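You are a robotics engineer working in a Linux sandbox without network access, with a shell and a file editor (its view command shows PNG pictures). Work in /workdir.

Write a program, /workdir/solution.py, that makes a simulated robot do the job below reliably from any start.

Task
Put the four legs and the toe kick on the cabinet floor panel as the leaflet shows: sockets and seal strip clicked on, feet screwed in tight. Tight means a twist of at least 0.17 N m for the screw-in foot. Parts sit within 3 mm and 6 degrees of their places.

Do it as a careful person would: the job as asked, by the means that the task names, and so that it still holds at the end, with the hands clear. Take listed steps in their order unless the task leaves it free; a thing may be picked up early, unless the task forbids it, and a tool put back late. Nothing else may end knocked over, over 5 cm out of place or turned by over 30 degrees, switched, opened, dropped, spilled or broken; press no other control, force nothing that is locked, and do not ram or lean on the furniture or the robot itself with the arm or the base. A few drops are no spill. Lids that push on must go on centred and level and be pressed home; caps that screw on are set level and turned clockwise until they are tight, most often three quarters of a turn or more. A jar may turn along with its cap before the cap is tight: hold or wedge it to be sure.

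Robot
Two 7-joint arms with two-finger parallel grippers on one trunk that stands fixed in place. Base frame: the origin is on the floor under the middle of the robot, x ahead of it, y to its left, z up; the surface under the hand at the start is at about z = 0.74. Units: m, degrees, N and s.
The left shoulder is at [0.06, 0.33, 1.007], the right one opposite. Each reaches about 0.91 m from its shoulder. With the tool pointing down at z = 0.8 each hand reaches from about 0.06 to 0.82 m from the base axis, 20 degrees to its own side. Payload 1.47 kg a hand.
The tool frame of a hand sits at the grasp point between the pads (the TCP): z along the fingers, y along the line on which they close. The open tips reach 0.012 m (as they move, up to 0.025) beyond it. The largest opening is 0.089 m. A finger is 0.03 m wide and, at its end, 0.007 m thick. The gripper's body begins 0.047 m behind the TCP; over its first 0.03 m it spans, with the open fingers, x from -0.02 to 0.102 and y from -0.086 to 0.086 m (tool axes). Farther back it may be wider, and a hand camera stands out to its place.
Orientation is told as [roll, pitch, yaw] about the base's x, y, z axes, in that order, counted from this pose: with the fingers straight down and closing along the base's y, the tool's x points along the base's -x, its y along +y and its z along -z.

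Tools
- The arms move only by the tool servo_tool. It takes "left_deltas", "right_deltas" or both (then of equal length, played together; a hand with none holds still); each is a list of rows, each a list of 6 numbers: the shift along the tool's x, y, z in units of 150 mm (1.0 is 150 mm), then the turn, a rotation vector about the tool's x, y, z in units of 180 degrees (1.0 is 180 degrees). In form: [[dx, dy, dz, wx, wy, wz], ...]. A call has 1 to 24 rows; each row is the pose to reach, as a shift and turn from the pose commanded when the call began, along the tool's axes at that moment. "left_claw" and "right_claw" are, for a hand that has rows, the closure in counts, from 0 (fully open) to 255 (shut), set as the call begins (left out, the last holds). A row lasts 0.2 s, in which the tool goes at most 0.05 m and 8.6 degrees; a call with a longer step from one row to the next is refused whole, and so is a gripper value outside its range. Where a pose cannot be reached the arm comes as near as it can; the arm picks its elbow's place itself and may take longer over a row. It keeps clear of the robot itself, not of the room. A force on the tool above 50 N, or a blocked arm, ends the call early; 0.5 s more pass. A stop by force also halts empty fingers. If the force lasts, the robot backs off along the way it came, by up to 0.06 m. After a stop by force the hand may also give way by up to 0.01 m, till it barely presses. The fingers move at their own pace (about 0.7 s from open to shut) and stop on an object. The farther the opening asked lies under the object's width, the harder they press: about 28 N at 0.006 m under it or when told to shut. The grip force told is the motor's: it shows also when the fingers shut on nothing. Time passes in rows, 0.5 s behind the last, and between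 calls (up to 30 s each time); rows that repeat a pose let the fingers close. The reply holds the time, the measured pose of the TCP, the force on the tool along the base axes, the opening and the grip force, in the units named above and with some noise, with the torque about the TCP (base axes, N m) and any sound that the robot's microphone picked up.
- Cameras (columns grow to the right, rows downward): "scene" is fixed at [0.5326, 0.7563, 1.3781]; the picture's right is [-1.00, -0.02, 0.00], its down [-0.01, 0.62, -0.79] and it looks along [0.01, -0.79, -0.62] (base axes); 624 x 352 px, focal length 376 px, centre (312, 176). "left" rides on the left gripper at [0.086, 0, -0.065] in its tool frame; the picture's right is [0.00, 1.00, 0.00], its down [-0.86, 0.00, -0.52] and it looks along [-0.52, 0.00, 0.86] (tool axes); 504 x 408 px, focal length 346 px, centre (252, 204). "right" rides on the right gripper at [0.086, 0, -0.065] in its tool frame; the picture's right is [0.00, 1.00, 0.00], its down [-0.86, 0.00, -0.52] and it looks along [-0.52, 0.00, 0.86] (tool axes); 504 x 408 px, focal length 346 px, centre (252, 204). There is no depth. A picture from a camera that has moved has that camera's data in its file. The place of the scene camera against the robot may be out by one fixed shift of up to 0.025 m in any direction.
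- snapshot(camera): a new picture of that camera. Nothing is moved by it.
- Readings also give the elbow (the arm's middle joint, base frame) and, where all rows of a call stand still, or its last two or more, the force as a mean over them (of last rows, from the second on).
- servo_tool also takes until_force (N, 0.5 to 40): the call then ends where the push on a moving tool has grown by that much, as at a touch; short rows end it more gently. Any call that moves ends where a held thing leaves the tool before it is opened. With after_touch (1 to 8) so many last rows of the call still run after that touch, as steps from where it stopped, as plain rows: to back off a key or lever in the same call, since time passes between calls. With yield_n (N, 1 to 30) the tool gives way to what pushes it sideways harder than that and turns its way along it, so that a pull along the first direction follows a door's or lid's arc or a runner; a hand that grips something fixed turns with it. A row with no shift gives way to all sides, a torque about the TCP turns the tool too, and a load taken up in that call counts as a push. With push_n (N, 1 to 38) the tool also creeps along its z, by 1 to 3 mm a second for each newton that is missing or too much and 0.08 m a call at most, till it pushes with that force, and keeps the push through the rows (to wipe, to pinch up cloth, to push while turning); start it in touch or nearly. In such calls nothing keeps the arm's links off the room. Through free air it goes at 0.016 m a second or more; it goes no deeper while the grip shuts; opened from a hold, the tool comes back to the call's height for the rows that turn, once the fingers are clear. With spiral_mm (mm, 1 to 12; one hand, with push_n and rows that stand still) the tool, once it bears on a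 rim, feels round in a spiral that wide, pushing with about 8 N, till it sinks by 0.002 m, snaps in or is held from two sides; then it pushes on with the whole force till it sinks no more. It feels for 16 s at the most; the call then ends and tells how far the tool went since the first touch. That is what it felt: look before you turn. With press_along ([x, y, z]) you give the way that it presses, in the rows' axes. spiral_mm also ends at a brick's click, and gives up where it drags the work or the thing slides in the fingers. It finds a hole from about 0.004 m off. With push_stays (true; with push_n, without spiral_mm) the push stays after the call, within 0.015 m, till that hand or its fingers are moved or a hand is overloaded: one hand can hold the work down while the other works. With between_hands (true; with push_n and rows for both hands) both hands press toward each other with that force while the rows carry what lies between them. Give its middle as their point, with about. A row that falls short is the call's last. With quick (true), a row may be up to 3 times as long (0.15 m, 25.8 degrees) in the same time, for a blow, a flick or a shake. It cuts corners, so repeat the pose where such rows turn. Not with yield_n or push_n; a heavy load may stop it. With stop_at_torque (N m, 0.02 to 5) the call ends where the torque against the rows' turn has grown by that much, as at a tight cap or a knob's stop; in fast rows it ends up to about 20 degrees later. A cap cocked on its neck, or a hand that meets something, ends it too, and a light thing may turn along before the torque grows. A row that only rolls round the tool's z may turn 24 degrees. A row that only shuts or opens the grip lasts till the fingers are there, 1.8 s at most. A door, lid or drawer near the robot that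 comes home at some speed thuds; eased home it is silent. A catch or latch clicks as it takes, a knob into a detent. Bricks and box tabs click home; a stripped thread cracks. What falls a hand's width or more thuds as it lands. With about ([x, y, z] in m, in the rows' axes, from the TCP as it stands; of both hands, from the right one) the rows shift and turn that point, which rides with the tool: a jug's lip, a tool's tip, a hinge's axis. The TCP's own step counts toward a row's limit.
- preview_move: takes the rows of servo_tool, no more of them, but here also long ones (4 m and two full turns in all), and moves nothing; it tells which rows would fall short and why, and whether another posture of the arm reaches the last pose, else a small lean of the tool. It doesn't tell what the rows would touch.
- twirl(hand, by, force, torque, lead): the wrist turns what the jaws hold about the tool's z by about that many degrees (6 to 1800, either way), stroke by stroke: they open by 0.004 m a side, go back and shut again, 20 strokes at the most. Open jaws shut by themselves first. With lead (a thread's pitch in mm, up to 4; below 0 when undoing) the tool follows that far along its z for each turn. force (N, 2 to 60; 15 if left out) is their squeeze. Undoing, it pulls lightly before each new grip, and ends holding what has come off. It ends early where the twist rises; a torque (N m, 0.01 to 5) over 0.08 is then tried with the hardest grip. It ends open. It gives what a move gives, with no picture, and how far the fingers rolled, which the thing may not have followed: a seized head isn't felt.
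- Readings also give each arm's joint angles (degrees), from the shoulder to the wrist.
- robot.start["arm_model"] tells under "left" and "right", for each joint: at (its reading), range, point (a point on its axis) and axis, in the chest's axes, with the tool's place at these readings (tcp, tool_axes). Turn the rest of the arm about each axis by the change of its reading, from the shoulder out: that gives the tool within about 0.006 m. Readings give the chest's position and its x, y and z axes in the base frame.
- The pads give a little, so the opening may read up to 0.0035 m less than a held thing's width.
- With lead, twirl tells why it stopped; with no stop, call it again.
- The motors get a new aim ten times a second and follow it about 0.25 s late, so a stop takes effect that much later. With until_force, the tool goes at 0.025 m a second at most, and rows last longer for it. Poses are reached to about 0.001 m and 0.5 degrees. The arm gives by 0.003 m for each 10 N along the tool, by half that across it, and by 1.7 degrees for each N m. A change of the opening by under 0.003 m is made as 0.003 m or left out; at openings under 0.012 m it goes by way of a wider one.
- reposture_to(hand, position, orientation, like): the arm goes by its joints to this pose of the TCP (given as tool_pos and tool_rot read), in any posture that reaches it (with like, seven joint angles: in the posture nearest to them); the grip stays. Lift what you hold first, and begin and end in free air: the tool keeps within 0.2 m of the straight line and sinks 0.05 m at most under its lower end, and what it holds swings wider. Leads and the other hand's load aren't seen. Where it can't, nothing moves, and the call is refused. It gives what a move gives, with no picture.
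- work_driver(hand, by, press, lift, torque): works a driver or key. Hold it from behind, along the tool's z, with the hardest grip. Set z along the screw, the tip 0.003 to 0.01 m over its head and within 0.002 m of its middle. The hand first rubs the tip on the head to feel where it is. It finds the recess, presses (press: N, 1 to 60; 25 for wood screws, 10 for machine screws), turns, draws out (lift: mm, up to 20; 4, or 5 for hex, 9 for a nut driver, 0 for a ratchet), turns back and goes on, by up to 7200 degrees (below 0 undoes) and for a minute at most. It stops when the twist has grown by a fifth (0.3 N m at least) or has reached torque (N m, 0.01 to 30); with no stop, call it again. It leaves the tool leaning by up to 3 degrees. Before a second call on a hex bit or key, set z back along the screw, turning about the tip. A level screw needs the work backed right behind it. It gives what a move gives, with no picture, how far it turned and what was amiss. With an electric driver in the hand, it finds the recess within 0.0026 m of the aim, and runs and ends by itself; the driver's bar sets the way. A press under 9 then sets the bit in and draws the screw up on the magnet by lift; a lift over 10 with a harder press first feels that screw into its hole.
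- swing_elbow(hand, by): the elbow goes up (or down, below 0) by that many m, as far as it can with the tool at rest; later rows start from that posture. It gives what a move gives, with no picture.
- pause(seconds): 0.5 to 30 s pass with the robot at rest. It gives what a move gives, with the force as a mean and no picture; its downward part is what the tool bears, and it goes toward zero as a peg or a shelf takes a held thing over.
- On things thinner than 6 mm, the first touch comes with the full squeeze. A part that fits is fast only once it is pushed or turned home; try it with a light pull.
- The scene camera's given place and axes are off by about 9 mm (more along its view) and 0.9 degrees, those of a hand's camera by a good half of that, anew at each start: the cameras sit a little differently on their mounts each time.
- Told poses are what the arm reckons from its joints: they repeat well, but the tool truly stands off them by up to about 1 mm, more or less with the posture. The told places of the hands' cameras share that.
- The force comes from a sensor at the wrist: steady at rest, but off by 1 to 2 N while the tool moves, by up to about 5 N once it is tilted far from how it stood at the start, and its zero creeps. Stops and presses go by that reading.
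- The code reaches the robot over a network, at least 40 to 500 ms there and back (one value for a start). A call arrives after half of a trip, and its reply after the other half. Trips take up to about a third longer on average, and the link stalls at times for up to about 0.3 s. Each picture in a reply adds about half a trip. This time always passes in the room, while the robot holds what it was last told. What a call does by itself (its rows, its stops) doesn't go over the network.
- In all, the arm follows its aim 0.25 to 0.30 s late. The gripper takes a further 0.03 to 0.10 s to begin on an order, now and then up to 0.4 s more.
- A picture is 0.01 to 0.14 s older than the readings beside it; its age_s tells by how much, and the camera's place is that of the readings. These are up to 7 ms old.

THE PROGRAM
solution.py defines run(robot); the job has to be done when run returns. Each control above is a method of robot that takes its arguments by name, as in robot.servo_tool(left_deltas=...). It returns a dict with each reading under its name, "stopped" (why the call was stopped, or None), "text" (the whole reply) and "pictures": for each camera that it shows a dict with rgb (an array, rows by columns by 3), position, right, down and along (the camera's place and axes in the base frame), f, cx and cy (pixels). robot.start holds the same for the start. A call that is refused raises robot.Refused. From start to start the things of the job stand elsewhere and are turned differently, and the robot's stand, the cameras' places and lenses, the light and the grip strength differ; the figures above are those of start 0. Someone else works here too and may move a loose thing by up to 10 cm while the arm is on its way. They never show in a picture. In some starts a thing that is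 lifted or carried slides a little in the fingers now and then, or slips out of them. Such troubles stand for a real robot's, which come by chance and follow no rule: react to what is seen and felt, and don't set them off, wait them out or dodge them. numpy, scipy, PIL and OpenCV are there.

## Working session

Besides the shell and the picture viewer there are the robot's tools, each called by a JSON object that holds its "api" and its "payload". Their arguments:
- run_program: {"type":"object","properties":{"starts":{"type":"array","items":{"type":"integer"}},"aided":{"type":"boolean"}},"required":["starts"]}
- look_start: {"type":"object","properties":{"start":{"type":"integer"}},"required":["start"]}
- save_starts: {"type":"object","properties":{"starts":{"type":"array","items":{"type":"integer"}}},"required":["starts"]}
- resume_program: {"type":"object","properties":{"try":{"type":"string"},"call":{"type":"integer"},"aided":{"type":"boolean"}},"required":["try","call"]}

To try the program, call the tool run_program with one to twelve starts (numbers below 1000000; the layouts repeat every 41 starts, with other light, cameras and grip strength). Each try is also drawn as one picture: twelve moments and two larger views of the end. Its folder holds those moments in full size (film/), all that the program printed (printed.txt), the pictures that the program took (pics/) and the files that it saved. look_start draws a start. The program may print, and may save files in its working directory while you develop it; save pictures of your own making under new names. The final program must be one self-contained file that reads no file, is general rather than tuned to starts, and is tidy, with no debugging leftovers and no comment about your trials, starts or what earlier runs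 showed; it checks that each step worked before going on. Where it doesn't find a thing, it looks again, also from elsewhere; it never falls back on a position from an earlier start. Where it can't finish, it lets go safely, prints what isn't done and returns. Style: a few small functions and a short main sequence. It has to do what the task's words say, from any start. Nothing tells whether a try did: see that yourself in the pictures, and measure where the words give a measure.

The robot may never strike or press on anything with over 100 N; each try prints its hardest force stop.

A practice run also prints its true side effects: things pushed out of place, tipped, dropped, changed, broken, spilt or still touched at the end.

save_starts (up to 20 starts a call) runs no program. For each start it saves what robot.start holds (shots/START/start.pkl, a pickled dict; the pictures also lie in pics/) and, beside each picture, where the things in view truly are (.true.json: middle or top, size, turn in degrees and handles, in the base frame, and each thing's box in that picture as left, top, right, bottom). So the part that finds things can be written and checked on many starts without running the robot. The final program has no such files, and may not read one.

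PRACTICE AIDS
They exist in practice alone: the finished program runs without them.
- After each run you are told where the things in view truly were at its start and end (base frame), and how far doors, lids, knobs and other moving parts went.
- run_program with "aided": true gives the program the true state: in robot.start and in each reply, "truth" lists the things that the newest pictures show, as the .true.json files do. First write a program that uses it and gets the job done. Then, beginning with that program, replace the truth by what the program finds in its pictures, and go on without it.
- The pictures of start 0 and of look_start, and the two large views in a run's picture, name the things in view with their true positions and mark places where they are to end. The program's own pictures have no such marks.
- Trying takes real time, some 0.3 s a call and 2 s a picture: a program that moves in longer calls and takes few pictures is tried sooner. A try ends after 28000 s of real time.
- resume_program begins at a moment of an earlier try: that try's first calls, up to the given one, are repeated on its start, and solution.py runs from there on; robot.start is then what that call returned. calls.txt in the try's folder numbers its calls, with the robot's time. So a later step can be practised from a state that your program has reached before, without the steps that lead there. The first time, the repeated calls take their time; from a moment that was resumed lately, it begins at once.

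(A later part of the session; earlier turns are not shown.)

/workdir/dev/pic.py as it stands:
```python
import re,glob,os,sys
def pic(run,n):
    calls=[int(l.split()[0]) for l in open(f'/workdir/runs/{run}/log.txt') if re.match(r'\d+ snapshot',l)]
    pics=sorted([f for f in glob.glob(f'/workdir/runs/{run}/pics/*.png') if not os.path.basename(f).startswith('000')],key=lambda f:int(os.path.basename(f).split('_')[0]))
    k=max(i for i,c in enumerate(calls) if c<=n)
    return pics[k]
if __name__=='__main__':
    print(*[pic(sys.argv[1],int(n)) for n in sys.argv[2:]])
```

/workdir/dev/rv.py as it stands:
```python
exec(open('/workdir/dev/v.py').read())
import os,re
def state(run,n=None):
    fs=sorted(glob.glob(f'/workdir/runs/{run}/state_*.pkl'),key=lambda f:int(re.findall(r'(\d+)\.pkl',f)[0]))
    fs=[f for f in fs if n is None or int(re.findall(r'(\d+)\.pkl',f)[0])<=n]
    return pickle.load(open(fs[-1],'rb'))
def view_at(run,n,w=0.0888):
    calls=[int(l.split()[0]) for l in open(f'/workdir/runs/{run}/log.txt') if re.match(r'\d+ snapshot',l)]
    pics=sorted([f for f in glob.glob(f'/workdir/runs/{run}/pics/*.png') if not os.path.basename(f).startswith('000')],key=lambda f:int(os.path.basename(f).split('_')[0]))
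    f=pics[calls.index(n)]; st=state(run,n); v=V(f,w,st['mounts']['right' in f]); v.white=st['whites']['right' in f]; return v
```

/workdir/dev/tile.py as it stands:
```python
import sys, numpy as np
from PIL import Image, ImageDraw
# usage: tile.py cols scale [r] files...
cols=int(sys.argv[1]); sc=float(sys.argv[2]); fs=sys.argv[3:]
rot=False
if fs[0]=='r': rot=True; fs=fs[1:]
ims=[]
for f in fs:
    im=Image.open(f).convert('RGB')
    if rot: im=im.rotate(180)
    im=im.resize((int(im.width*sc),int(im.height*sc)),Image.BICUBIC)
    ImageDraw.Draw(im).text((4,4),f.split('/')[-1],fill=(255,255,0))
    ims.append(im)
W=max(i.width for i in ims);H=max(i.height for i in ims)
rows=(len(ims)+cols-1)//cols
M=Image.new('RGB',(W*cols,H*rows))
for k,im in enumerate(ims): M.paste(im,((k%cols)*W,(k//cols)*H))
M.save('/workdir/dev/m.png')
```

```bash
cd /workdir && cat src/i_steps.py src/k_screw.py src/z_main.py
```

```text
# ---------------------------------------------------------------- handling the parts

def grasp(job, arm, part, hold, width):
    """Come down round a loose part and shut the fingers on it."""
    tool, opening = part.pose @ hold, max(width, part.kind.width) + SPREAD
    depth = part.heights()[1] - apply(tool, [0.0, 0.0, fingertip(width)])[2]
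    job.go(arm, lifted(tool, depth + 0.01), opening)
    if arm.move(tool, step=0.005, until_force=6):
        if distance(arm.tool, tool) > max(0.007, (depth - 0.006) * part.astray):
            raise Trouble(f"the fingers met something on the way down to the {part.kind.name}")
        tool = lifted(arm.tool, fingertip(width) - fingertip(opening) + 0.001)
    arm.move(tool)
    shut_on(arm, part, width)
    job.loose.remove(part)


def shut_on(arm, part, width):
    arm.set_fingers(0.0)
    if abs(arm.opening - width) > 0.005:
        raise Trouble(f"the fingers shut to {arm.opening:.3f} m on the {part.kind.name}")
    arm.held, arm.gripped, arm.origin = part.moved(inv(arm.tool)), arm.opening, part.pose
    if not part.astray:
        arm.held.pose[1, 3] = 0.0


def pick(job, arm, part, hold, width):
    job.tried.append(part.pose @ hold)
    measure_loose(job, part, job.look(arm, arm.sight(part, part.pose @ hold)))
    grasp(job, arm, part, hold, width)
    if arm.move(arm.within_reach(raised(arm.order, 0.025)), step=0.005, until_force=40):
        raise Trouble(f"the {part.kind.name} is stuck")


def release(job, arm):
    part, arm.held = arm.load(), None
    job.loose.append(part)
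    arm.set_fingers(arm.opening + SPREAD)
    arm.move(arm.within_reach(lifted(arm.order, part.kind.depth + 0.008)), step=0.01)
    return part


def gap(arm, goal):
    """How far the held part is above its goal."""
    return arm.load().pose[2, 3] - goal[2, 3]


def lead_in(arm, goal, turns):
    """Lower the held part into its mate; where it catches, turn it a little under a light push."""
    kind = arm.held.kind
    tool = goal @ inv(arm.held.pose)
    arm.move(raised(tool, kind.entry + 0.004), step=0.015)
    arm.move(raised(tool, kind.entry + 0.002))
    arm.move(raised(tool, kind.inside - 0.003), step=0.0015, until_force=min(3.0, kind.probe))
    LOG.note("off", desc(inv(goal) @ arm.load().pose))  # dev
    touch, remedies = gap(arm, goal), [0.0, 0.0, *turns, 0.0]
    while remedies and (height := gap(arm, goal)) >= kind.inside:
        arm.bear(max(kind.probe, kind.push[0] / 2) if height < touch - 0.001 else kind.probe, tool)
        if gap(arm, goal) > height - 0.0007 and (turn := remedies.pop(0)):
            arm.turn(goal[:3, 3], turn, turns[0] / 6, stop_at_torque=0.2)
        LOG.note("off", desc(inv(goal) @ arm.load().pose))  # dev
    return gap(arm, goal) < kind.inside


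def push_home(arm, goal):
    """Push the held part down, step by step, till it clicks or is at its place."""
    least, most = arm.held.kind.push
    if gap(arm, goal) > 0.008:
        arm.move(raised(arm.order, 0.002 - gap(arm, goal)), step=0.004, until_force=6)
    for _ in range(16):
        if arm.clicked or arm.force[2] > most or gap(arm, goal) < (0.003 if arm.force[2] > least else -0.008):
            break
        arm.bear(arm.force[2] + (3.0 if least < 8 else 6.0), goal @ inv(arm.held.pose))
    LOG.note("off", desc(inv(goal) @ arm.load().pose), "F %.0f" % arm.force[2])  # dev
    arm.relax()


def feel_in(arm, goal, radius):
    """Try to get the held part in at its goal, and then round about that."""
    kind = arm.held.kind
    arm.move(raised(goal @ inv(arm.held.pose), kind.entry + 0.025))
    if arm.move(raised(arm.order, -0.018), step=0.005, until_force=8):
        return False
    arm.clicked = False
    for x, y in [(0.0, 0.0), *circle(np.full(6, radius))]:
        if lead_in(arm, goal @ pose(x, y), kind.turns[:2] if x or y else kind.turns):
            return True
        arm.move(raised(arm.tool, 0.006), step=0.005)
    return False


def seat(job, arm, place, hold):
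    """Put the held part in its place; where it does not go in, look again.  Returns the place as it was turned."""
    kind = arm.held.kind
    for attempt, radius in enumerate((0.002, 0.0012, 0.003, 0.002)):
        view = job.look(arm, drawn_back(job.panel @ place @ hold))
        if kind.long:
            measure_slide(arm, view)
        else:
            measure_held(arm, view, untouched=attempt == 0)
        place = min(turned_places(kind, place), key=lambda turned: angle_between(job.panel @ turned, arm.load().pose))
        goal = measure_goal(job, arm, view, kind, place)
        if feel_in(arm, goal, radius):
            push_home(arm, goal)
            return place
        if kind is SOCKETS:
            place = turn_pegs(job, arm, place)
        hold = inv(arm.held.pose)
    raise Trouble(f"the {kind.name} does not go in")


def turn_pegs(job, arm, place):
    """A socket's pegs are hidden under its square plate: take them to stand the other way, if the arm can."""
    held = arm.held.pose @ pose(yaw=90.0)
    cost, turned = putting(job, arm, SOCKETS, place, inv(held))
    if cost == np.inf:
        return place
    arm.held.pose = held
    return turned


def press(arm, part, hold):
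    """Press on the top of a part with the fingertips."""
    tool = raised(part.pose @ hold, part.kind.depth)
    arm.move(raised(tool, 0.01), opening=max(part.kind.width - 0.014, 0.0))
    arm.move(raised(tool, -0.004), step=0.002, until_force=4)
    for _ in range(12):
        if not arm.clicked and arm.force[2] < part.kind.push[1] + 2:
            arm.bear(arm.force[2] + 6.0, tool)
    arm.move(raised(tool, 0.02), step=0.005)


def mend(job, arm, part, hold, goal):
    """Take hold of a part that does not sit well, ease it over to its goal and push it home."""
    grasp(job, arm, part, hold, part.kind.width)
    arm.move(raised(arm.order, 0.002), step=0.001)
    arm.move(raised(goal @ inv(arm.held.pose), gap(arm, goal)), step=0.001)
    push_home(arm, goal)
    part = release(job, arm)
    if part.kind.push[0] > 8 and not arm.clicked:
        press(arm, part, hold)
    return part


def sits_well(part, goal, leeway):
    off = inv(goal) @ part.pose
    straight = part.kind.symmetry < 180 or abs(yaw_of(off)) < 2.5
    return straight and np.hypot(*off[:2, 3]) < leeway and -0.004 < off[2, 3] < 0.0025


def settle(job, arm, part, place, hold):
    """Look at a part that was just let go, and mend its seat till it is right."""
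    kind = part.kind
    for leeway, nudge in (kind.leeway, 0.0), (kind.leeway, 0.0015), (0.0025, -0.0015), (0.003, None):
        view = job.look(arm, arm.sight(part, job.panel @ place @ hold))
        goal = measure_goal(job, arm, view, kind, place)
        measure_placed(job, view, part, goal)
        if arm.clicked:
            goal = job.panel @ place
        unfastened = kind.clicks and not arm.clicked
        if sits_well(part, goal, leeway) and not unfastened:
            job.loose.remove(part)
            job.mounted.append(Part(kind, place if kind in (SOCKETS, TUBES) else inv(job.panel) @ part.pose))
            return job.mounted[-1]
        LOG.note("MEND", kind.name, arm.clicked, desc(inv(goal) @ part.pose))  # dev
        if nudge is not None:
            part = mend(job, arm, part, hold, goal @ pose(nudge * unfastened))
    raise Trouble(f"the {kind.name} does not sit right in its place")


# ---------------------------------------------------------------- screwing the feet in

PITCH = 0.005
TIGHT = 0.25
SCREWED_IN = 0.101


def screw_stance(job, foot):
    """The arm and the lean that allow the widest strokes, and how far these go to each side."""
    options = []
    for arm, lean in itertools.product(job.arms, LEANS):
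        easy = arm.easy_yaw(foot[:3, 3])
        span = 0
        while span < 120 and arm.stretch(pose(*foot[:3, 3]) @ grip(FEET, easy + span + 20, lean)) < STRETCH - 0.008:
            span += 4
        options.append((span - 6 * lean + 10 * (arm is job.busy) - 500 * (span < 30), arm, lean, max(span, 10)))
    return max(options, key=lambda option: option[0])[1:]


def stroke(arm, top, hold, angle):
    """Grip the foot and turn it clockwise; returns how far it sank and whether it is tight."""
    arm.move(top @ hold)
    arm.move(top @ hold)
    arm.set_fingers(0.0)
    if abs(arm.opening - FEET.width) > 0.005:
        raise Trouble(f"the fingers shut to {arm.opening:.3f} m on the foot")
    start = arm.tool
    if arm.turn(top[:3, 3], -angle, 8.0, PITCH * angle / 360, stop_at_torque=0.12):
        for _ in range(10):
            if arm.torque[2] <= TIGHT:
                arm.turn(top[:3, 3], -3.0, 1.0)
    result = start[2, 3] - arm.tool[2, 3] - 0.0003 * arm.force[2], arm.torque[2] > TIGHT
    arm.set_fingers(FEET.width + SPREAD)
    return result


def tighten(job, foot):
    """Screw the foot in, stroke by stroke, and see that it is down on its tube."""
    arm, lean, span = screw_stance(job, job.panel @ foot.pose)
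    LOG.note("----- screw", arm.side, lean, span)  # dev
    spot = (job.panel @ foot.pose)[:3, 3]
    hold = grip(FEET, arm.easy_yaw(spot) + span, lean)
    view = job.look(arm, drawn_back(pose(*spot) @ hold))
    top = pose(*(measure_panel(job, arm, view) @ foot.pose)[:3, 3])
    arm.move(raised(top @ hold, 0.025), opening=FEET.width + SPREAD)
    for _ in range(900 // span + 1):
        sunk, tight = stroke(arm, top, hold, 2 * span)
        top, foot.pose = raised(top, -sunk), raised(foot.pose, -sunk)
        if tight:
            break
    else:
        raise Trouble("the foot does not get tight")
    arm.move(arm.within_reach(raised(arm.order, 0.025)))
    LOG.note("top", desc(inv(job.panel) @ top))  # dev
    foot.pose = pose(*foot.pose[:2, 3], SCREWED_IN, yaw_of(foot.pose))
    view = job.look(arm, drawn_back(arm.order))
    goal = measure_goal(job, arm, view, FEET, pose(*foot.pose[:3, 3]))
    seen = foot.moved(job.panel)
    measure_placed(job, view, seen, goal)
    foot.pose = inv(job.panel) @ seen.pose
    if not sits_well(seen, goal, FEET.leeway):
        raise Trouble("the foot is not down on its tube")


# ---------------------------------------------------------------- the job

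ATTEMPTS = 8


def direct_ways(job, kind, parts):
    return possible_ways(job, kind, lambda arm, hold: [(taking(job, arm, part, hold, kind.width), part) for part in parts])


def fetch(job, kind):
    """Get a part of this kind into a hand that can put it in its place, one that has gone astray first."""
    parts = [part for part in job.loose if part.kind is kind]
    for group in [[part] for part in parts if part.astray] + [[part for part in parts if not part.astray]]:
        if ways := direct_ways(job, kind, group):
            way = ways[0]
            LOG.note("=====", kind.name, way.arm.side, "cost %.1f" % way.cost, desc(way.source.pose), "->", desc(way.place), "lean", round(tilt_of(way.hold @ DOWN)))  # dev
            pick(job, way.arm, way.source, way.hold, kind.width)
            return way
        for part in (part for part in group if part.astray):
            if ways := handover_ways(job, part):
                way = ways[-1]  # dev
                LOG.note("===== handover", kind.name, way.arm.side, "cost %.1f" % way.cost, desc(part.pose), desc(way.source), desc(way.hold))  # dev
                hand_over(job, part, ways[-1])
                return ways[-1]
            if lift_anyhow(job, part):
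                raise Trouble(f"the {kind.name} lay too close to other things and is put down in the open")
    raise Trouble(f"no {kind.name} is found that can be taken")


def mount(job, kind):
    """Bring one part of this kind to its place; returns it."""
    way = fetch(job, kind)
    place = seat(job, way.arm, way.place, way.hold)
    hold = inv(way.arm.held.pose)
    return settle(job, way.arm, release(job, way.arm), place, hold)


def free_hand(job):
    """Put down what the working hand holds, open it and lift it clear."""
    arm = job.busy
    if arm.held:
        tool = open_spot(job, arm) if arm.held.astray else arm.origin @ inv(arm.held.pose)
        job.go(arm, raised(tool, 0.06))
        arm.move(raised(tool, -0.002), step=0.004, until_force=5)
        release(job, arm)
    else:
        arm.set_fingers(arm.opening + SPREAD)
        arm.move(arm.within_reach(lifted(arm.order, 0.04)), step=0.01)


def persist(job, step, subject):
    """Do a step; after trouble, free the hand, look where everything is, and try again."""
    for attempt in range(ATTEMPTS):
        try:
            if attempt:
                free_hand(job)
                take_stock(job)
            return step(job, subject)
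        except Trouble as trouble:
            LOG.note("TROUBLE", trouble)  # dev
            if attempt == ATTEMPTS - 1:
                raise
            print(f"Trying again: {trouble}.")


def run(robot):
    robot = Logged(robot)  # dev
    job = Job(robot)
    LOG.resume(job)  # dev
    try:
        set_up(job)
        take_stock(job)
        for kind in KINDS:
            while job.vacant(kind):
                LOG.save(job)  # dev
                part = persist(job, mount, kind)
                if kind is FEET:
                    persist(job, tighten, part)
        print("All parts are in their places.")
    except Trouble as trouble:
        print(f"Giving up: {trouble}.")
        for kind in filter(job.vacant, KINDS):
            print(f"Not done: {len(job.vacant(kind))} x {kind.name}.")
    for step in free_hand, Job.park:
        with contextlib.suppress(Trouble):
            step(job)
```

```bash
cd /workdir && cat src/f_find.py src/f_stray.py src/g_plan.py src/j_hand.py; cat dev/build.sh dev/ed1.py dev/resume.sh
```

```text
# ---------------------------------------------------------------- finding parts

CELL = 0.002


class Map:
    """The views of a stretch of the table, laid on level planes to match outlines in."""

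    def __init__(self, views, middle, span):
        self.views, self.fields = views, {}
        steps = np.arange(-span, span, CELL)
        self.grid = np.stack(np.meshgrid(middle[0] + steps, middle[1] + steps, [0.0]), -1)[:, :, 0]
        self.tones = []
        for view in views:
            red, green, blue = cv2.GaussianBlur(view.rgb, (0, 0), 1.2).transpose(2, 0, 1) + 10.0
            self.tones.append(np.dstack([0.25 * np.log(green), (red - blue) / (red + blue)]))

    def field(self, z):
        """The direction of the edges on this level, as complex numbers of twice its angle."""
        if z not in self.fields:
            total, count = 0.0, 0
            for view, tones in zip(self.views, self.tones):
                pixels = view.project(self.grid + [0.0, 0.0, z])
                by_y, by_x = np.gradient(sample(tones, pixels), axis=(0, 1))
                slopes = (by_y - 1j * by_x) ** 2
                inside = ((pixels > 0) & (pixels < tones.shape[1::-1])).all(2)
                total = total + inside * slopes.sum(2) / (np.abs(slopes).sum(2) + 0.025 ** 2)
                count = count + inside
            self.fields[z] = ndimage.gaussian_filter(total / np.maximum(count, 2), 0.7)
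        return self.fields[z]

    def score(self, thing):
        """How well the thing's outline from above fits with its origin over each cell."""
        eye = thing.pose[:3, 3] + [0.0, 0.0, 0.3]
        edges = thing.edges(eye)
        edges = edges[~thing.hides(edges[:, :3], eye) & (np.abs(edges[:, 5]) < 0.7)]
        cells = np.round(edges[:, 1::-1] / CELL).astype(int)
        size, levels = np.abs(cells).max(), np.round(edges[:, 2] / 0.004) * 0.004
        total = 0.0
        for z in np.unique(levels):
            kernel = np.zeros((2 * size + 1, 2 * size + 1), complex)
            np.add.at(kernel, tuple(cells[levels == z].T + size), (edges[levels == z, 3:5] @ [1, 1j]) ** 2)
            total = total + sum(cv2.filter2D(part(self.field(z)), -1, part(kernel), borderType=cv2.BORDER_CONSTANT)
                                for part in (np.real, np.imag))
        return total / len(edges)

    def matches(self, shape, frames, count):
        """The best places for the shape in any of these attitudes."""
        scores = np.array([self.score(Thing(shape, frame)) for frame in frames])
        best = scores.max(0)
        peaks = np.argwhere(best == ndimage.maximum_filter(best, 15))
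        peaks = peaks[np.argsort(-best[tuple(peaks.T)])[:count]]
        return [(best[y, x], pose(*self.grid[y, x]) @ frames[scores[:, y, x].argmax()]) for y, x in peaks]


def find_standing(kind, area, known):
    """The parts of this kind that stand upright in the mapped area and are none of the known things."""
    yaws = {SOCKETS: np.arange(-135, -45, 15), TUBES: [0], FEET: [0, 10, 20]}.get(kind, np.arange(0, 360, 1.5 if kind.long else 10))
    found = []
    for score, frame in area.matches(kind.shape, spun(yaws, TABLE + kind.stored), len(kind.places) + 2):
        frame, support = fit([Part(kind, frame)], area.views, (0.003, 0.003, 0.002, 0, 0, 5), [BOARD])
        LOG.note("candidate", kind.name, desc(frame), round(score, 2), round(support, 2))  # dev
        clear = 2 * score + support > (1.65 if kind.long else 1.3)
        if clear and all(distance(frame, other.pose) > 0.03 for other in known + found):
            found.append(Part(kind, turn_brackets(frame, area.views) if kind is KICKS else frame))
    return found


def turn_brackets(kick, views):
    """The toe kick's pose, turned so that its brackets are on the side where the pictures are dark."""
    def brightness(frame):
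        brackets = apply(frame, [(x, 0.012, -0.058) for x in (-0.11, -0.1, 0.1, 0.11)])
        return sum(sample(view.smooth, view.project(brackets)).sum() for view in views)

    return min(kick, kick @ pose(yaw=180.0), key=brightness)


def turn_with_row(tubes):
    """The square ends of the tubes are hidden in their board; they lie along the row that the tubes form."""
    ways = np.array([np.degrees(np.arctan2(*(a.pose - b.pose)[1::-1, 3])) for a, b in itertools.combinations(tubes, 2)])
    if len(ways):
        yaw = min(ways, key=lambda way: np.abs(wrap(ways - way, 90)).sum())
        for tube in tubes:
            tube.pose = pose(*tube.pose[:3, 3], yaw)


# ---------------------------------------------------------------- finding a part that lies anyhow

def silhouette(things, project, size):
    mask = np.zeros(size, np.float32)
    for thing in things:
        for prism in thing.shape.prisms:
            pixels = np.clip(project(apply(thing.pose, prism.corners)), -2000, 2000)
            cv2.fillConvexPoly(mask, cv2.convexHull((8 * pixels).round().astype(np.int32)), 1.0, shift=3)
    return mask


def widened(mask, pixels):
    return cv2.dilate(mask, cv2.getStructuringElement(cv2.MORPH_ELLIPSE, (2 * pixels + 1,) * 2))


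def plastic(view, known):
    """For each pixel: whether it has the dark, neutral colour of the small parts, and whether nothing known is there."""
    red, green, blue = (cv2.GaussianBlur(view.rgb, (0, 0), 1.2) / view.white).transpose(2, 0, 1)
    warmth = (red - blue) / (red + blue + 0.15)
    colour = np.clip(0.5 + (0.07 - 0.1 * green - warmth) / 0.03, 0.0, 1.0) * (green < 0.8)
    covered = silhouette((*view.blockers, *known), view.project, green.shape)
    covered[[0, -1]] = covered[:, [0, -1]] = 1.0
    return np.dstack([colour, 1 - widened(covered, 2)]).astype(np.float32)


def plastic_map(views, masks, grid):
    """Where on a level grid all views show plastic."""
    colour, clear = np.moveaxis([sample(mask, view.project(grid)) for view, mask in zip(views, masks)], -1, 0)
    return (1 - (clear * (1 - colour)).max(0)) * np.minimum((clear * colour).sum(0) / 2, 1.0)


def overlap(part, views, masks):
    """How well the part's silhouettes agree with the plastic seen in and round them (0 to 1)."""
    both = either = 0.0
    for view, mask in zip(views, masks):
        colour, clear = mask.transpose(2, 0, 1)
        inside = silhouette([part], view.project, colour.shape)
        both += (clear * inside * colour).sum()
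        either += (clear * np.maximum(inside, widened(inside, 10) * colour)).sum()
    return both / (either + 200.0)


def attitudes(kind):
    """The ways in which a dark part may lie."""
    if kind is STRIPS:
        return [pose(yaw=yaw, roll=roll) for yaw in range(0, 180, 3) for roll in (0, 90)]
    spins = {SOCKETS: range(0, 180, 30), TUBES: (0, 45), FEET: (0,), CLIPS: range(0, 360, 30)}.get(kind, ())
    return [pose(yaw=yaw, roll=tilt) @ pose(yaw=spin) for tilt in np.arange(0, 91 if kind is CLIPS else 181, 22.5)
            for yaw in range(0, 360, 20 if 0 < tilt < 180 else 360) for spin in spins]


def stray_matches(kind, views, masks, grid):
    """For each attitude and height, the place where the part's plan view covers the plastic best."""
    maps = [(plastic_map(views, masks, grid + [0.0, 0.0, z]), z) for z in TABLE + np.arange(0.008, 0.06, 0.01)]
    for frame in attitudes(kind):
        thing = Thing(kind.shape, frame)
        corners = apply(frame, kind.shape.corners)
        middle = (corners.min(0) + corners.max(0)) / 2
        half = int(np.abs(corners - middle).max() / CELL) + 6
        inside = silhouette([thing], lambda points: (points - middle)[:, :2] / CELL + half, (2 * half + 1,) * 2)
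        ring = widened(inside, 4) - inside
        for level, z in maps:
            if -0.006 < z - TABLE - (middle[2] - corners[:, 2].min()) < 0.026:
                scores = cv2.filter2D(level, -1, inside / inside.sum() - ring / ring.sum(), borderType=cv2.BORDER_CONSTANT)
                yield scores.max(), pose(*grid.reshape(-1, 3)[scores.argmax()] + [0.0, 0.0, z] - middle) @ frame


def find_stray(kind, areas, known, hints):
    """The likeliest pose of a part of this kind, in any attitude or at one of the hints; returns its merit too."""
    found = [(0.0, None)]
    for area in areas:
        masks = [plastic(view, known) for view in area.views]
        matches = sorted(stray_matches(kind, area.views, masks, area.grid), key=lambda match: -match[0])
        standing = [part.pose for part in find_standing(kind, area, known)]
        for frame in hints + standing + [frame for _, frame in matches[:50]]:
            frame, support = fit([Part(kind, frame)], area.views, (0.004, 0.004, 0.005, 10, 10, 10), near(known, frame))
            part = Part(kind, frame, astray=True)
            if part.heights()[0] > TABLE - 0.005:
                found.append((support + (support if kind is KICKS else overlap(part, area.views, masks)), part))
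    return max(found, key=lambda stray: stray[0])


def turn_channel(strip, views):
    """The seal strip's pose, rolled so that its channel is where the pictures show it, or else underneath."""
    def support(frame):
        return fit([Thing(CHANNEL, frame)], views, (0.0003, 0.0003, 0.0003, 0.1, 0.1, 0.1), reaches=(2, 2))[1]

    frames = sorted((strip, strip @ pose(z=-0.013, roll=180.0)), key=tilt_of)
    return max(frames, key=lambda frame: max(support(frame), 0.3))


# ---------------------------------------------------------------- choosing the hand and the grip

LEANS = (0, 7, 14, 21, 28)
SPREAD = 0.018


@dataclass
class Way:
    """How a part gets to its place: the arm that puts it there, its hold, and where it takes the part from."""
    cost: float
    arm: Arm = None
    hold: np.ndarray = None
    place: np.ndarray = None
    source: object = None


def grip(kind, yaw, lean):
    """The tool's pose in the frame of the part that it holds."""
    height = 0.009 * np.sin(np.radians(lean)) - kind.depth / 2
    return hand_pose([0.0, 0.0, height], yaw, lean) @ pose(z=kind.depth / 2 - fingertip(kind.width))


def hand_points(opening):
    """Points on the fingertips, the fingers, the gripper's body and the camera, in the tool's frame."""
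    tip, side = fingertip(opening), opening / 2
    rings = [(0.010, side, tip), (0.010, side + 0.008, tip), (0.016, side + 0.013, tip - 0.025),
             (0.016, side + 0.030, -0.025)] + [(0.020, y, -0.047) for y in np.linspace(0.01, side + 0.042, 5)]
    points = [(a * x, b * y, z) for x, y, z in rings for a in (-1, 0, 1) for b in (-1, 1)]
    return np.array(points + [(x, y, -0.047) for x in (0.04, 0.06, 0.08, 0.102) for y in (-0.02, 0.0, 0.02)])


def strain(arm, tool, width, obstacles):
    """How awkward this pose is for the arm and the open hand; infinite where it will not do."""
    stretch, wind, slant = arm.stretch(raised(tool, 0.025)), abs(arm.wind(tool)), abs(tool[2, 1])
    if stretch > STRETCH - 0.004 or wind > 150 or slant > 0.4 or tilt_of(tool @ DOWN) > 42:
        return np.inf
    points = apply(tool, hand_points(width + SPREAD))
    swept = np.vstack([points + height * (lifted(tool, 1.0) - tool)[:3, 3] for height in (0.0, 0.02, 0.04)]
                      if slant > 0.05 else [points])
    gap = min([points[12:, 2].min() - TABLE - 0.020] + [thing.gap(swept) for thing in obstacles])
    if gap < 0.003:
        return np.inf
    excess = np.maximum([(stretch - 0.59) / 0.03, (wind - 100) / 40, (0.015 - gap) / 0.008, slant / 0.15], 0.0)
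    return excess @ excess


def low_way(arm, goal, things):
    """Poses that carry the held part over to the goal, clear of the things and no higher than it needs to be."""
    scenery, carried = surface(things), np.vstack([hand_points(arm.opening), surface([arm.held])[::3]])
    path = [arm.order] + arm.line(arm.order, raised(goal, (arm.order - goal)[2, 3]), 0.03)
    lifts = []
    for points in (apply(tool, carried) for tool in path):
        ground = np.where(cdist(points[:, :2], scenery[:, :2]) < 0.03, scenery[:, 2], TABLE + 0.038).max(1)
        lifts.append((ground - points[:, 2]).max() + 0.015)
    rows = np.arange(len(path))
    lifts = (lifts - 0.03 * np.maximum(np.abs(rows - rows[:, None]) - 1, 0)).max(1)
    return [raised(tool, lift) for tool, lift in zip(path, lifts)]


def open_spot(job, arm):
    """The pose of the tool that lays the held part down in the middle of the panel, as it hangs now."""
    def cost(tool):
        points = surface([arm.held.moved(tool)])
        crowded = min(thing.gap(points) for thing in job.things()) < 0.01
        return min(strain(arm, tool, arm.opening, job.things()), 50.0) + 100.0 * crowded

    base = pose(*arm.load().middle()[:2], arm.load().heights()[0])
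    return min((job.panel @ pose(y=0.02, yaw=yaw) @ inv(base) @ arm.tool for yaw in ALL_ROUND), key=cost)


def taking(job, arm, part, hold, width):
    """The cost of taking a loose part with this hold; what has been tried before costs more."""
    tool = part.pose @ hold
    tries = sum(distance(tool, tried) < 0.008 and angle_between(tool, tried) < 25 for tried in job.tried)
    return 3.0 * tries + strain(arm, tool, max(width, part.kind.width), near(job.things(), part.pose))


def turned_places(kind, place):
    return [place @ turn for turn in spun(range(0, 360, kind.symmetry))]


def putting(job, arm, kind, place, hold):
    """The cost of putting a part in its place with this hold, and the best of the turns that it fits in."""
    around = near(job.things(), job.panel @ place)
    inward = unit(job.panel[:3, 3] - (job.panel @ place)[:3, 3])
    tools = [(job.panel @ turned @ hold, turned) for turned in turned_places(kind, place)]
    return min(((strain(arm, tool, kind.width, around) + 0.5 * (1 + tool[:3, 0] @ inward), turned)
                for tool, turned in tools), key=lambda option: option[0])


def best_way(job, kind, place, sources):
    """The cheapest way to this place; sources(arm, hold) gives where the part can come from, with the costs."""
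    best = Way(np.inf)
    for lean, arm, yaw in itertools.product(LEANS, job.arms, kind.holds):
        hold, base = grip(kind, yaw, lean), lean / 7.0 + 0.3 * (arm is not job.busy)
        if base < best.cost:
            cost, turned = putting(job, arm, kind, place, hold)
            for more, source in sources(arm, hold) if base + cost < best.cost else ():
                if base + cost + more < best.cost:
                    best = Way(base + cost + more, arm, hold, turned, source)
    return best


def possible_ways(job, kind, sources):
    """A way for each vacant place that has one, the hardest first."""
    ways = [best_way(job, kind, place, sources) for place in job.vacant(kind)]
    return sorted((way for way in ways if way.cost < np.inf), key=lambda way: -way.cost)


# ---------------------------------------------------------------- righting a fallen part between the two hands

BODY = Shape([Prism(rectangle(0.122, 0.150, 0.041), -0.100, -0.047), Prism(circle(np.full(12, 0.05)), -0.200, -0.077)])
MEETING = [pose(0.50, 0.0, 1.04, pitch=pitch) for pitch in range(0, 360, 15)]


def holds_from_above(part, handles, width):
    """The holds on these handles of a fallen part that clear the rest of it and what it lies on."""
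    for handle, turn, lean in itertools.product(handles, (0, 180), (0, 15, -15, 30, -30)):
        frame = part.pose @ handle
        x, y, z = frame[:3, 1]
        if abs(z) < 0.4:
            tool = (pose(*frame[:3, 3], np.degrees(np.arctan2(-x, y)), roll=np.degrees(np.arcsin(z)))
                    @ hand_pose([0, 0, 0], turn, lean) @ pose(z=0.008 - fingertip(width)))
            tool = lifted(tool, max(0.0, part.heights()[0] + 0.002 - surface(fingers(tool, width))[:, 2].min()))
            if part.gap(surface(fingers(tool, width + 0.008))) > 0.002:
                yield inv(part.pose) @ tool


def hands_gap(kind, giving, taking_hold):
    """The least room between the hand that gives a part and the hand that takes it."""
    hands = [fingers(hold, width + SPREAD / 2) + [Thing(BODY, hold)]
             for hold, width in ((giving, kind.handle_width), (taking_hold, kind.width))]
    return min(thing.gap(points) for hand, points in zip(hands, map(surface, hands[::-1])) for thing in hand)


def meeting(taker, giving, hold):
    """The cost and the part's pose for the hands to meet, each from its own side, the cameras away from the robot."""
    left, right = (hold, giving) if taker.side == "left" else (giving, hold)
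    frame = pose(*(left[:3, 3] + right[:3, 3]) / 2)
    across = unit(right[:3, 2] - left[:3, 2])
    ahead = unit(np.cross(across, left[:3, 0]))
    frame[:3, :3] = np.column_stack([ahead, across, np.cross(ahead, across)])
    frames = np.array(MEETING) @ inv(frame)
    tools = np.array([frames @ left, frames @ right])
    costs = (0.5 * (1 - tools[..., 0, 0]) ** 2 + 2 * (1 + tools[..., 2, 2]) ** 2).sum(0)
    costs[(tools[..., 0, 0].min(0) < -0.5) | (tools[..., 2, 2].max(0) > 0.2)] = np.inf
    return costs.min(), frames[costs.argmin()]


def handover_ways(job, part):
    """The ways in which one hand lifts the part by a handle and the other takes it by its top."""
    kind, lifts = part.kind, {}
    holds = list(holds_from_above(part, kind.handles, kind.handle_width))
    for arm in job.arms:
        options = [(taking(job, job.other(arm), part, hold, kind.handle_width), hold) for hold in holds]
        lifts[arm] = sorted((option for option in options if option[0] < np.inf), key=lambda option: option[0])[:10]

    def sources(arm, hold):
        for cost, giving in lifts[arm]:
            cost += meeting(arm, giving, hold)[0]
            if cost < np.inf and (room := hands_gap(kind, giving, hold)) > 0.002:
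                yield cost + 0.01 / room, giving

    return possible_ways(job, kind, sources)


def beside(arm, tool):
    """The upright pose from which an arm tips its hand over to this one."""
    return hand_pose([0.46, 0.7 * arm.shoulder[1], 1.06], hand_yaw(tool))


def pass_across(giver, taker, tool):
    """The taker comes in along its fingers, takes over, and goes back the way it came."""
    kind = giver.held.kind
    taker.reach(tool @ pose(z=-0.04), step=0.02)
    try:
        taker.reach(tool, step=0.005, until_force=5)
        shut_on(taker, giver.load(), kind.width)
        giver.held = None
        giver.set_fingers(giver.opening + SPREAD)
    finally:
        taker.move(tool @ pose(z=-0.08), step=0.01, opening=None if taker.held else kind.width + SPREAD)


def hand_over(job, part, way):
    kind, taker, giver = part.kind, way.arm, job.other(way.arm)
    pick(job, giver, part, way.source, kind.handle_width)
    giving = inv(giver.held.pose)
    frame = meeting(taker, giving, way.hold)[1]
    job.go(giver, beside(giver, frame @ giving))
    try:
        taker.move(beside(taker, frame @ way.hold), opening=kind.width + SPREAD)
        giver.reach(frame @ giving)
        taker.reach(frame @ way.hold @ pose(z=-0.10))
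        pass_across(giver, taker, giver.load().pose @ way.hold)
    finally:
        job.busy = taker if taker.held else giver
        idle = job.other(job.busy)
        idle.move(beside(idle, idle.order), step=0.03)
        idle.move(idle.park())
        idle.unwind()
        job.busy.move(beside(job.busy, job.busy.order), step=0.03)


def lift_anyhow(job, part):
    """Lift a part by whatever hold there is room for; returns whether there was one."""
    kind = part.kind
    grips = (kind.handles, kind.handle_width), (spun(kind.holds, -kind.depth / 2), kind.width)
    options = [(taking(job, arm, part, hold, width), arm, hold, width) for handles, width in grips
               for hold in holds_from_above(part, handles, width) for arm in job.arms]
    cost, arm, hold, width = min(options, key=lambda option: option[0], default=(np.inf, None, None, 0.0))
    if cost < np.inf:
        pick(job, arm, part, hold, width)
    return cost < np.inf


#!/bin/bash
# build.sh [main file]: development build with logging; build.sh final: the tidy program
cd /workdir
if [ "$1" = final ]; then cat src/[a-z]_*.py | grep -v '  # dev$' > solution.py
else cat src/[a-y]_*.py dev/proxy.py ${1:-src/z_main.py} > solution.py; fi
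python3 -m py_compile solution.py && wc -l solution.py
import re
def sub(f,a,b,n=1):
    p='/workdir/src/'+f; s=open(p).read(); assert s.count(a)>=1,(f,a); assert n==0 or s.count(a)==n,(f,a,s.count(a)); open(p,'w').write(s.replace(a,b))
if __name__=='__main__':
    sub('b_models.py','''LOBES = circle(0.0243 + 0.0007 * np.cos(np.arange(96) * np.pi / 4))
FOOT = Shape([Prism(circle(0.0238), -0.0145, sharp=False), Prism(circle(0.0236), -0.023, -0.0145, taper=0.6),
              Prism(circle(0.0098), -0.045, -0.023)], [rim(LOBES), rim(LOBES, -0.0145)])
''','''LOBES = 0.0243 + 0.0007 * np.cos(np.arange(96) * np.pi / 4)
FOOT = Shape([Prism(circle(0.0230), -0.002, sharp=False), Prism(circle(0.0236), -0.014, -0.0018, sharp=False),
              Prism(circle(0.0236), -0.023, -0.014, sharp=False, taper=0.6), Prism(circle(0.0104), -0.0445, -0.023)],
             [rim(circle(LOBES - 0.0006)), rim(circle(LOBES), -0.0018), rim(circle(LOBES), -0.014),
              rim(circle(0.0142), -0.023)])
''')
    sub('b_models.py','''    play: float             # it is turned this much each way where it catches
''','''    turns: tuple            # it is turned by these angles, one after the other, where it catches
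''')
    sub('b_models.py','''    clicks: bool = False
''','''    spin: float = 10.0      # how far a picture of it in the hand may change its yaw
    clicks: bool = False
''')
    sub('b_models.py','play=2.0, push=(38, 38)','turns=(2, -4), push=(38, 38)')
    sub('b_models.py','''play=6.0, push=(10, 38), likes=spun(range(15, 90, 15)),
             handles=spun(range(0, 180, 15), -0.050)''','''turns=(6, -12, -39, 90), push=(10, 38), spin=1.5,
             handles=spun(range(0, 180, 10), -0.050)''')
    sub('b_models.py','play=2.0, push=(1.5, 20))','turns=(2, -4), push=(1.5, 20), spin=0.2)')
    sub('b_models.py','play=4.0,','turns=(4, -8),')
    sub('b_models.py','handles=spun(range(0, 180, 15), -0.037), handle_width=0.0196','handles=spun(range(0, 180, 10), -0.037), handle_width=0.0205')
    sub('b_models.py','play=0.7,','turns=(0.7, -1.4),',2)
    sub('c_vision.py','axes=np.eye(3), likes=True):','axes=np.eye(3)):')
    sub('c_vision.py','*kind.likes * likes]','*kind.likes]')
    sub('h_job.py','''(0.002, 0.002, 0.001, 0.5, 0.5, 3), others,
                              likes=part.kind is not TUBES)''','''(0.002, 0.002, 0.001, 0.5, 0.5, 3), others)''')
    s=open('/workdir/src/h_job.py').read()
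    a=s.index('def measure_held'); b=s.index('def measure_slide')
    s=s[:a]+'''def measure_held(arm, view, untouched):
    """Fit a small part in the hand; it may have slid between the fingers, and a touch may have tilted it."""
    kind, load = arm.held.kind, arm.load()
    slack = (0.002, 0.001, 0.002, 0.5, 0.5 if untouched and not load.astray else 2.5, kind.spin)
    spins = spun(range(0, 90, 10) if kind is TUBES and load.astray else [0])
    starts = [raised(load.pose, z) @ spin for z in (0.0, -0.003) for spin in spins]
    frame, support = best_fit(kind, starts, [view], slack, axes=arm.tool[:3, :3])
    pivot = arm.tool @ pose(z=fingertip(kind.width) - kind.depth / 2)
    for pitches, margin in ((0,), 0.07), ((-14, -7, 7, 14), 0.15):
        if support < 0.6:
            starts = [pivot @ pose(x, 0.0, z, pitch=pitch) @ inv(pivot) @ load.pose for pitch in pitches
                      for x in np.arange(-0.008, 0.009, 0.004) for z in np.arange(-0.008, kind.depth, 0.004)]
            wide = best_fit(kind, starts, [view], slack, axes=arm.tool[:3, :3])
            LOG.note("held-wide", round(support, 2), round(wide[1], 2), desc(inv(frame) @ wide[0]))  # dev
            frame, support = wide if wide[1] > support + margin else (frame, support)
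    LOG.note("held", kind.name, "in tool", desc(inv(arm.tool) @ frame @ DOWN), "moved", desc(inv(load.pose) @ frame), round(support, 2))  # dev
    LOG.draw(view, [Part(kind, frame)], [], "held %.2f" % support)  # dev
    if support < 0.3:
        raise Trouble(f"the {kind.name} is not seen between the fingers")
    arm.held.pose = inv(arm.tool) @ frame


'''+s[b:]
    open('/workdir/src/h_job.py','w').write(s)
    sub('h_job.py','''        self.go(self.busy, self.busy.park())
        self.busy.swing_to(self.busy.park())
''','''        self.go(self.busy, self.busy.park())
        self.busy.unwind()
''')
    sub('h_job.py','arm.swing_to(arm.park())','arm.unwind()')
    # arm
    sub('d_arm.py','''def raised(frame, height):''','''def hand_yaw(tool):
    """The yaw that the hand would have if it were tipped the shortest way to point down."""
    frame = tool @ DOWN
    return np.degrees(np.arctan2(frame[1, 0] - frame[0, 1], frame[0, 0] + frame[1, 1]))


def raised(frame, height):''')
    sub('d_arm.py','wrap(yaw_of(tool @ DOWN) - self.easy_yaw','wrap(hand_yaw(tool) - self.easy_yaw')
    sub('d_arm.py','''                      Rotation.from_matrix((tool @ DOWN)[:3, :3]).as_euler("xyz", degrees=True)[1::-1]]
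                for tool in (start, end))
        count = int(max(distance(start, end) / step, np.linalg.norm((b - a)[3:]) / 7.5)) + 1
        return [pose(*(a + (b - a) * k / count)) @ DOWN for k in range(1, count + 1)]
''','''                      np.degrees(turn_of(pose(yaw=-hand_yaw(tool)) @ tool @ DOWN))] for tool in (start, end))
        count = int(max(distance(start, end) / step, np.abs(b - a)[3] / 7.5 + np.linalg.norm((b - a)[4:]) / 10,
                        np.linalg.norm((b - a)[3:]) / 7.5)) + 1
        return [pose(*row[:4]) @ twist([0, 0, 0], np.radians(row[4:])) @ DOWN for row in np.linspace(a, b, count + 1)[1:]]
''')
    s=open('/workdir/src/d_arm.py').read()
    a=s.index('    def swing_to'); b=s.index('    def load')
    s=s[:a]+'''    def unwind(self):
        """Go to the parking pose by the joints, with the elbow up and the wrist in the middle of its range."""
        with contextlib.suppress(Trouble):
            self.call("reposture_to", hand=self.side, position=self.park()[:3, 3].tolist(), orientation=[0, 0, 180],
                      like=[0, -30, 0, 130, 0, 70, 0])
        self.order = self.tool

'''+s[b:]
    open('/workdir/src/d_arm.py','w').write(s)
    sub('d_arm.py','''        return self.play(self.line(self.order, tool, step), **options)
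''','''        return self.play(self.line(self.order, tool, step), **options)

    def reach(self, tool, step=0.03, **options):
        """Move straight to a pose that has to be met."""
        if self.move(tool, step, **options) or distance(self.tool, tool) > 0.005 or angle_between(self.tool, tool) > 4:
            raise Trouble(f"the {self.side} hand does not get to its pose")
''')
    # plan
    sub('g_plan.py','return 3.0 * tries + strain(arm, tool, width, near','return 3.0 * tries + strain(arm, tool, max(width, part.kind.width), near')
    # steps
    sub('i_steps.py','''    tool = part.pose @ hold
    job.tried.append(tool)''','''    tool, opening = part.pose @ hold, max(width, part.kind.width) + SPREAD
    job.tried.append(tool)''')
    sub('i_steps.py','tips[2] + 0.01), width + SPREAD)','tips[2] + 0.01), opening)')
    sub('i_steps.py','fingertip(width) - fingertip(width + SPREAD) + 0.001','fingertip(width) - fingertip(opening) + 0.001')
    sub('i_steps.py','arm.opening, arm.tool\n','arm.opening, part.pose\n')
    sub('i_steps.py','def lead_in(arm, goal):','def lead_in(arm, goal, turns):')
    sub('i_steps.py','in (0.0, 0.0, kind.play, -2 * kind.play):','in (0.0, 0.0, *turns):')
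    sub('i_steps.py','turn, kind.play / 6, stop','turn, turns[0] / 6, stop')
    sub('i_steps.py','lead_in(arm, goal @ pose(x, y))','lead_in(arm, goal @ pose(x, y), kind.turns[:2] if x or y else kind.turns)')
    sub('i_steps.py','''    for radius in (0.002, 0.0012, 0.003, 0.002):''','''    for attempt, radius in enumerate((0.002, 0.0012, 0.003, 0.002)):''')
    sub('i_steps.py','''        (measure_slide if kind.long else measure_held)(arm, view)
''','''        if kind.long:
            measure_slide(arm, view)
        else:
            measure_held(arm, view, untouched=attempt == 0)
''')
    sub('z_main.py','''        job.go(arm, raised(arm.origin, 0.06))
        arm.move(raised(arm.origin, -0.002), step''','''        tool = arm.origin @ inv(arm.held.pose)
        job.go(arm, raised(tool, 0.06))
        arm.move(raised(tool, -0.002), step''')
    sub('z_main.py','ATTEMPTS = 6','ATTEMPTS = 8')
#!/bin/bash
# resume.sh rundir n [main]: build a development program that goes on from a saved state
cd /workdir; dev/build.sh $3
python3 -c "
import sys
print('RESUME = (%s, %r)' % ('$2', open('runs/$1/state_$2.pkl','rb').read()))" >> solution.py
```

```bash
cd /workdir && cat dev/fake.py dev/lg.sh dev/n.sh; awk '/^[0-9]/{n=$1} /^#/{print n, $0}' runs/025_start63/log.txt | awk '$1>=780' | cut -c1-200 | head -60
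```

```text
exec(open('/workdir/dev/rv.py').read())
class R:
    start=pickle.load(open(sorted(glob.glob('/workdir/shots/*/start.pkl'))[0],'rb'))
def job_at(run,n):
    st=state(run,n); job=Job(R); job.panel=st['panel']; job.middle=st['middle']; job.busy=job.arms[st['busy']]
    for a,m,w in zip(job.arms,st['mounts'],st['whites']): a.mount=m; a.white=w
    job.mounted=[Part(KINDS[k],f) for k,f in st['mounted']]; job.loose=[Part(KINDS[k],f,a) for k,f,a in st['loose']]
    return job
def P(x,y,z,r,p,yw): return pose(x/1e3,y/1e3,z/1e3,yw,p,r)
def tool_at(run,n):
    for l in open(f'/workdir/runs/{run}/log.txt'):
        if l.startswith(f'{n} '):
            f=l.split(' | ')[1].split(); p=eval(f[0]); r=eval(f[1]); return pose(*p,*r[::-1])@DOWN, float(f[4])
#!/bin/bash
# lg.sh run [from [to]]
d=$(ls -d /workdir/runs/$1* | head -1)
awk -v a=${2:-0} -v b=${3:-100000} '/^[0-9]/{n=$1} n>=a && n<=b' $d/log.txt | grep -v "^[0-9]* snapshot" | grep -vE "^[0-9]* pause|candidate" | sed -E "s/stops so far: [0-9]+, the hardest at [0-9]+ N//; s/>> *$//" | sed "s/servo_tool //; s/_deltas//; s/'//g; s/left/L/g; s/right/R/g" | if [ -z "$J" ]; then sed -E 's/ \[[-0-9.]+(,[-0-9.]+){6}\]//g'; else cat; fi | cut -c1-${W:-330}
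n () 
{ 
    awk '/^[0-9]/{n=$1} /^#/{print n, $0}' runs/$1/log.txt | awk -v a=$2 -v b=$3 '$1>=a && $1<=b' | grep -vE "candidate|# off|follow|STATE|stray [a-z ]+ 0\." | cut -c1-${4:-150}
}
783 # panel [602.8 95.6 759.2 | -0.0 -0.0 177.9] 0.75
783 # check toe kick [1.2 0.2 -0.2 | 0.1 -0.1 0.0] 0.76
783 # STATE 783
783 # ===== seal strip right cost 5.2 [624.1 -289.6 781.3 | 0.0 -0.0 0.1] -> [0.0 -97.7 100.0 | 0.0 0.0 180.0] lean 28
788 # loose seal strip [-0.3 -0.2 -0.4 | -0.0 0.0 0.1] 0.72
796 # held seal strip moved [0.1 0.5 -0.2 | 0.0 0.0 0.1] 0.94 0.94
796 # panel [602.9 95.7 759.7 | -0.0 -0.0 178.0] 0.76
796 # mate [0.0 0.0 0.0 | 0.0 0.0 -0.0] 0.0
801 # off [-0.0 -0.2 1.4 | -0.1 -0.0 0.0]
807 # off [-0.7 -0.4 -0.8 | 0.6 -1.1 0.1] F 20
813 # panel [602.4 96.1 758.8 | -0.0 0.0 178.1] 0.74
813 # mate [-0.2 -0.5 -0.0 | 0.0 0.0 0.2] 0.91
813 # check seal strip [81.3 -0.5 1.2 | 0.8 -1.2 0.3] 0.92
813 # MEND seal strip True [80.3 0.0 1.3 | 0.8 -1.2 0.5]
822 # off [3.9 -1.0 4.1 | 0.1 -0.7 0.7] F -0
828 # wide 0.14 0.2
828 # panel [594.9 96.3 759.2 | 0.0 0.0 -179.3] 0.2
828 # TROUBLE the panel is not where it was
839 # follow [('[598.3 95.9 759.6 | 0.0 -0.0 178.6]', np.float32(0.1)), ('[537.4 94.4 759.3 | 0.0 0.0 -178.8]', np.float32(0.68)), ('[538.3 64.7 759.0 | 0.0 0.0 -178.8]', np.float32(0.16))]
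848 # candidate seal strip [542.6 -70.4 779.4 | 0.0 0.0 1.2] 0.32 0.24
848 # candidate seal strip [542.2 -47.6 773.7 | 0.0 -0.0 1.1] 0.31 0.4
848 # candidate seal strip [624.2 -287.4 791.9 | 0.0 -0.0 0.1] 0.26 0.43
859 # candidate seal strip [535.7 228.8 791.1 | -0.0 0.0 1.2] 0.37 0.33
859 # candidate seal strip [597.2 278.8 778.9 | -0.0 0.0 179.1] 0.36 0.34
859 # candidate seal strip [679.6 91.7 784.3 | 0.0 0.0 91.1] 0.36 0.35
859 # candidate seal strip [542.6 -70.4 779.4 | 0.0 0.0 1.2] 0.32 0.24
859 # candidate seal strip [542.2 -47.6 773.7 | 0.0 -0.0 1.1] 0.31 0.4
859 # candidate seal strip [624.2 -287.4 791.9 | 0.0 -0.0 0.1] 0.26 0.43
859 # candidate seal strip [608.9 504.3 778.9 | 0.0 0.0 -0.8] 0.4 0.39
859 # candidate seal strip [451.3 409.0 780.2 | -0.0 0.0 90.0] 0.32 0.27
859 # candidate seal strip [546.9 265.6 784.4 | 0.0 -0.0 1.0] 0.31 0.23
859 # stray seal strip 1.54 [531.1 191.0 857.4 | 2.7 1.2 -178.3] 3
869 # candidate seal strip [586.7 262.0 781.3 | -0.0 0.0 1.1] 0.32 0.24
869 # candidate seal strip [529.7 214.9 774.6 | -0.0 -0.0 1.1] 0.24 0.39
869 # candidate seal strip [567.3 192.9 765.5 | -0.0 -0.0 1.0] 0.18 0.35
869 # inspect seal strip 1.43 [531.5 192.4 859.1 | 0.2 -0.1 -179.0] 0
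869 # channel [531.5 192.4 859.1 | 0.2 -0.1 -179.0]
869 # ===== seal strip left cost 1.3 [531.5 192.4 859.1 | 0.2 -0.1 -179.0] -> [0.0 -97.7 100.0 | 0.0 0.0 0.0] lean 0
873 # loose seal strip [0.3 -0.4 -0.3 | 0.0 0.0 0.0] 0.95
881 # held seal strip moved [0.0 0.2 -0.2 | 0.0 -0.0 -0.0] 0.85 0.85
881 # panel [538.4 94.2 759.1 | -0.0 0.0 -178.9] 0.7
881 # mate [0.0 0.0 0.0 | 0.0 0.0 -0.0] 0.0
886 # off [0.1 0.3 1.0 | 0.2 -0.2 0.0]
894 # off [-0.3 0.1 -0.9 | 0.6 1.6 0.1] F 40
900 # panel [538.1 93.9 759.3 | 0.0 -0.0 -178.9] 0.71
900 # mate [0.1 0.2 -0.0 | -0.0 -0.0 -0.1] 0.55
900 # check seal strip [-0.2 -0.5 -0.2 | -0.1 -0.0 0.1] 0.95
900 # MEND seal strip False [-0.2 -0.5 -0.2 | -0.1 -0.0 0.1]
915 # off [-0.3 -0.2 -2.7 | 0.6 2.1 0.6] F 39
933 # panel [537.7 93.7 759.5 | -0.0 -0.0 -178.8] 0.67
933 # mate [0.3 0.9 -0.1 | 0.0 0.0 0.4] 0.52
933 # check seal strip [0.9 -1.2 -0.6 | -0.2 -0.1 -0.3] 0.95
933 # MEND seal strip False [0.9 -1.2 -0.6 | -0.2 -0.1 -0.3]
948 # off [0.8 -1.3 -9.8 | 0.9 1.9 -0.1] F 27
965 # panel [538.2 93.6 759.4 | -0.1 -0.0 -178.8] 0.59
965 # mate [0.4 1.0 -0.1 | 0.0 0.0 0.1] 0.45
965 # check seal strip [2.3 -1.7 -0.6 | -0.2 -0.3 0.0] 0.95
965 # MEND seal strip False [2.3 -1.7 -0.6 | -0.2 -0.3 0.0]
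980 # off [0.8 -0.8 -8.9 | 0.6 2.1 -0.1] F 30
998 # panel [538.2 93.4 759.3 | -0.0 -0.0 -178.8] 0.59
```

```bash
cd /workdir && cat dev/rv.py && python3 dev/pic.py 025_start63 813 && ls dev/m.png; ls runs/025_start63 | head -30
```

```text
exec(open('/workdir/dev/v.py').read())
import os,re
def state(run,n=None):
    fs=sorted(glob.glob(f'/workdir/runs/{run}/state_*.pkl'),key=lambda f:int(re.findall(r'(\d+)\.pkl',f)[0]))
    fs=[f for f in fs if n is None or int(re.findall(r'(\d+)\.pkl',f)[0])<=n]
    return pickle.load(open(fs[-1],'rb'))
def view_at(run,n,w=0.0888):
    calls=[int(l.split()[0]) for l in open(f'/workdir/runs/{run}/log.txt') if re.match(r'\d+ snapshot',l)]
    pics=sorted([f for f in glob.glob(f'/workdir/runs/{run}/pics/*.png') if not os.path.basename(f).startswith('000')],key=lambda f:int(os.path.basename(f).split('_')[0]))
    f=pics[calls.index(n)]; st=state(run,n); v=V(f,w,st['mounts']['right' in f]); v.white=st['whites']['right' in f]; return v
/workdir/runs/025_start63/pics/873_right.png
dev/m.png
calls.txt
film
film.png
fit_0079_001_loose.jpg
fit_0087_002_held.jpg
fit_0087_003_panel.jpg
fit_0108_004_panel.jpg
fit_0108_005_check.jpg
fit_0111_006_loose.jpg
fit_0119_007_held.jpg
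fit_0119_008_panel.jpg
fit_0192_009_panel.jpg
fit_0192_010_check.jpg
fit_0195_011_loose.jpg
fit_0203_012_held.jpg
fit_0203_013_panel.jpg
fit_0224_014_panel.jpg
fit_0224_015_check.jpg
fit_0227_016_loose.jpg
fit_0235_017_held.jpg
fit_0235_018_panel.jpg
fit_0252_019_panel.jpg
fit_0252_020_check.jpg
fit_0255_021_loose.jpg
fit_0263_022_held.jpg
fit_0263_023_panel.jpg
fit_0281_024_panel.jpg
fit_0281_025_check.jpg
fit_0284_026_loose.jpg
fit_0292_027_held.jpg
```

```bash
cd /workdir && ls runs/025_start63/fit_0813* && python3 dev/tile.py 2 1 runs/025_start63/fit_0813*
```

```text
runs/025_start63/fit_0813_091_panel.jpg
runs/025_start63/fit_0813_092_check.jpg
```

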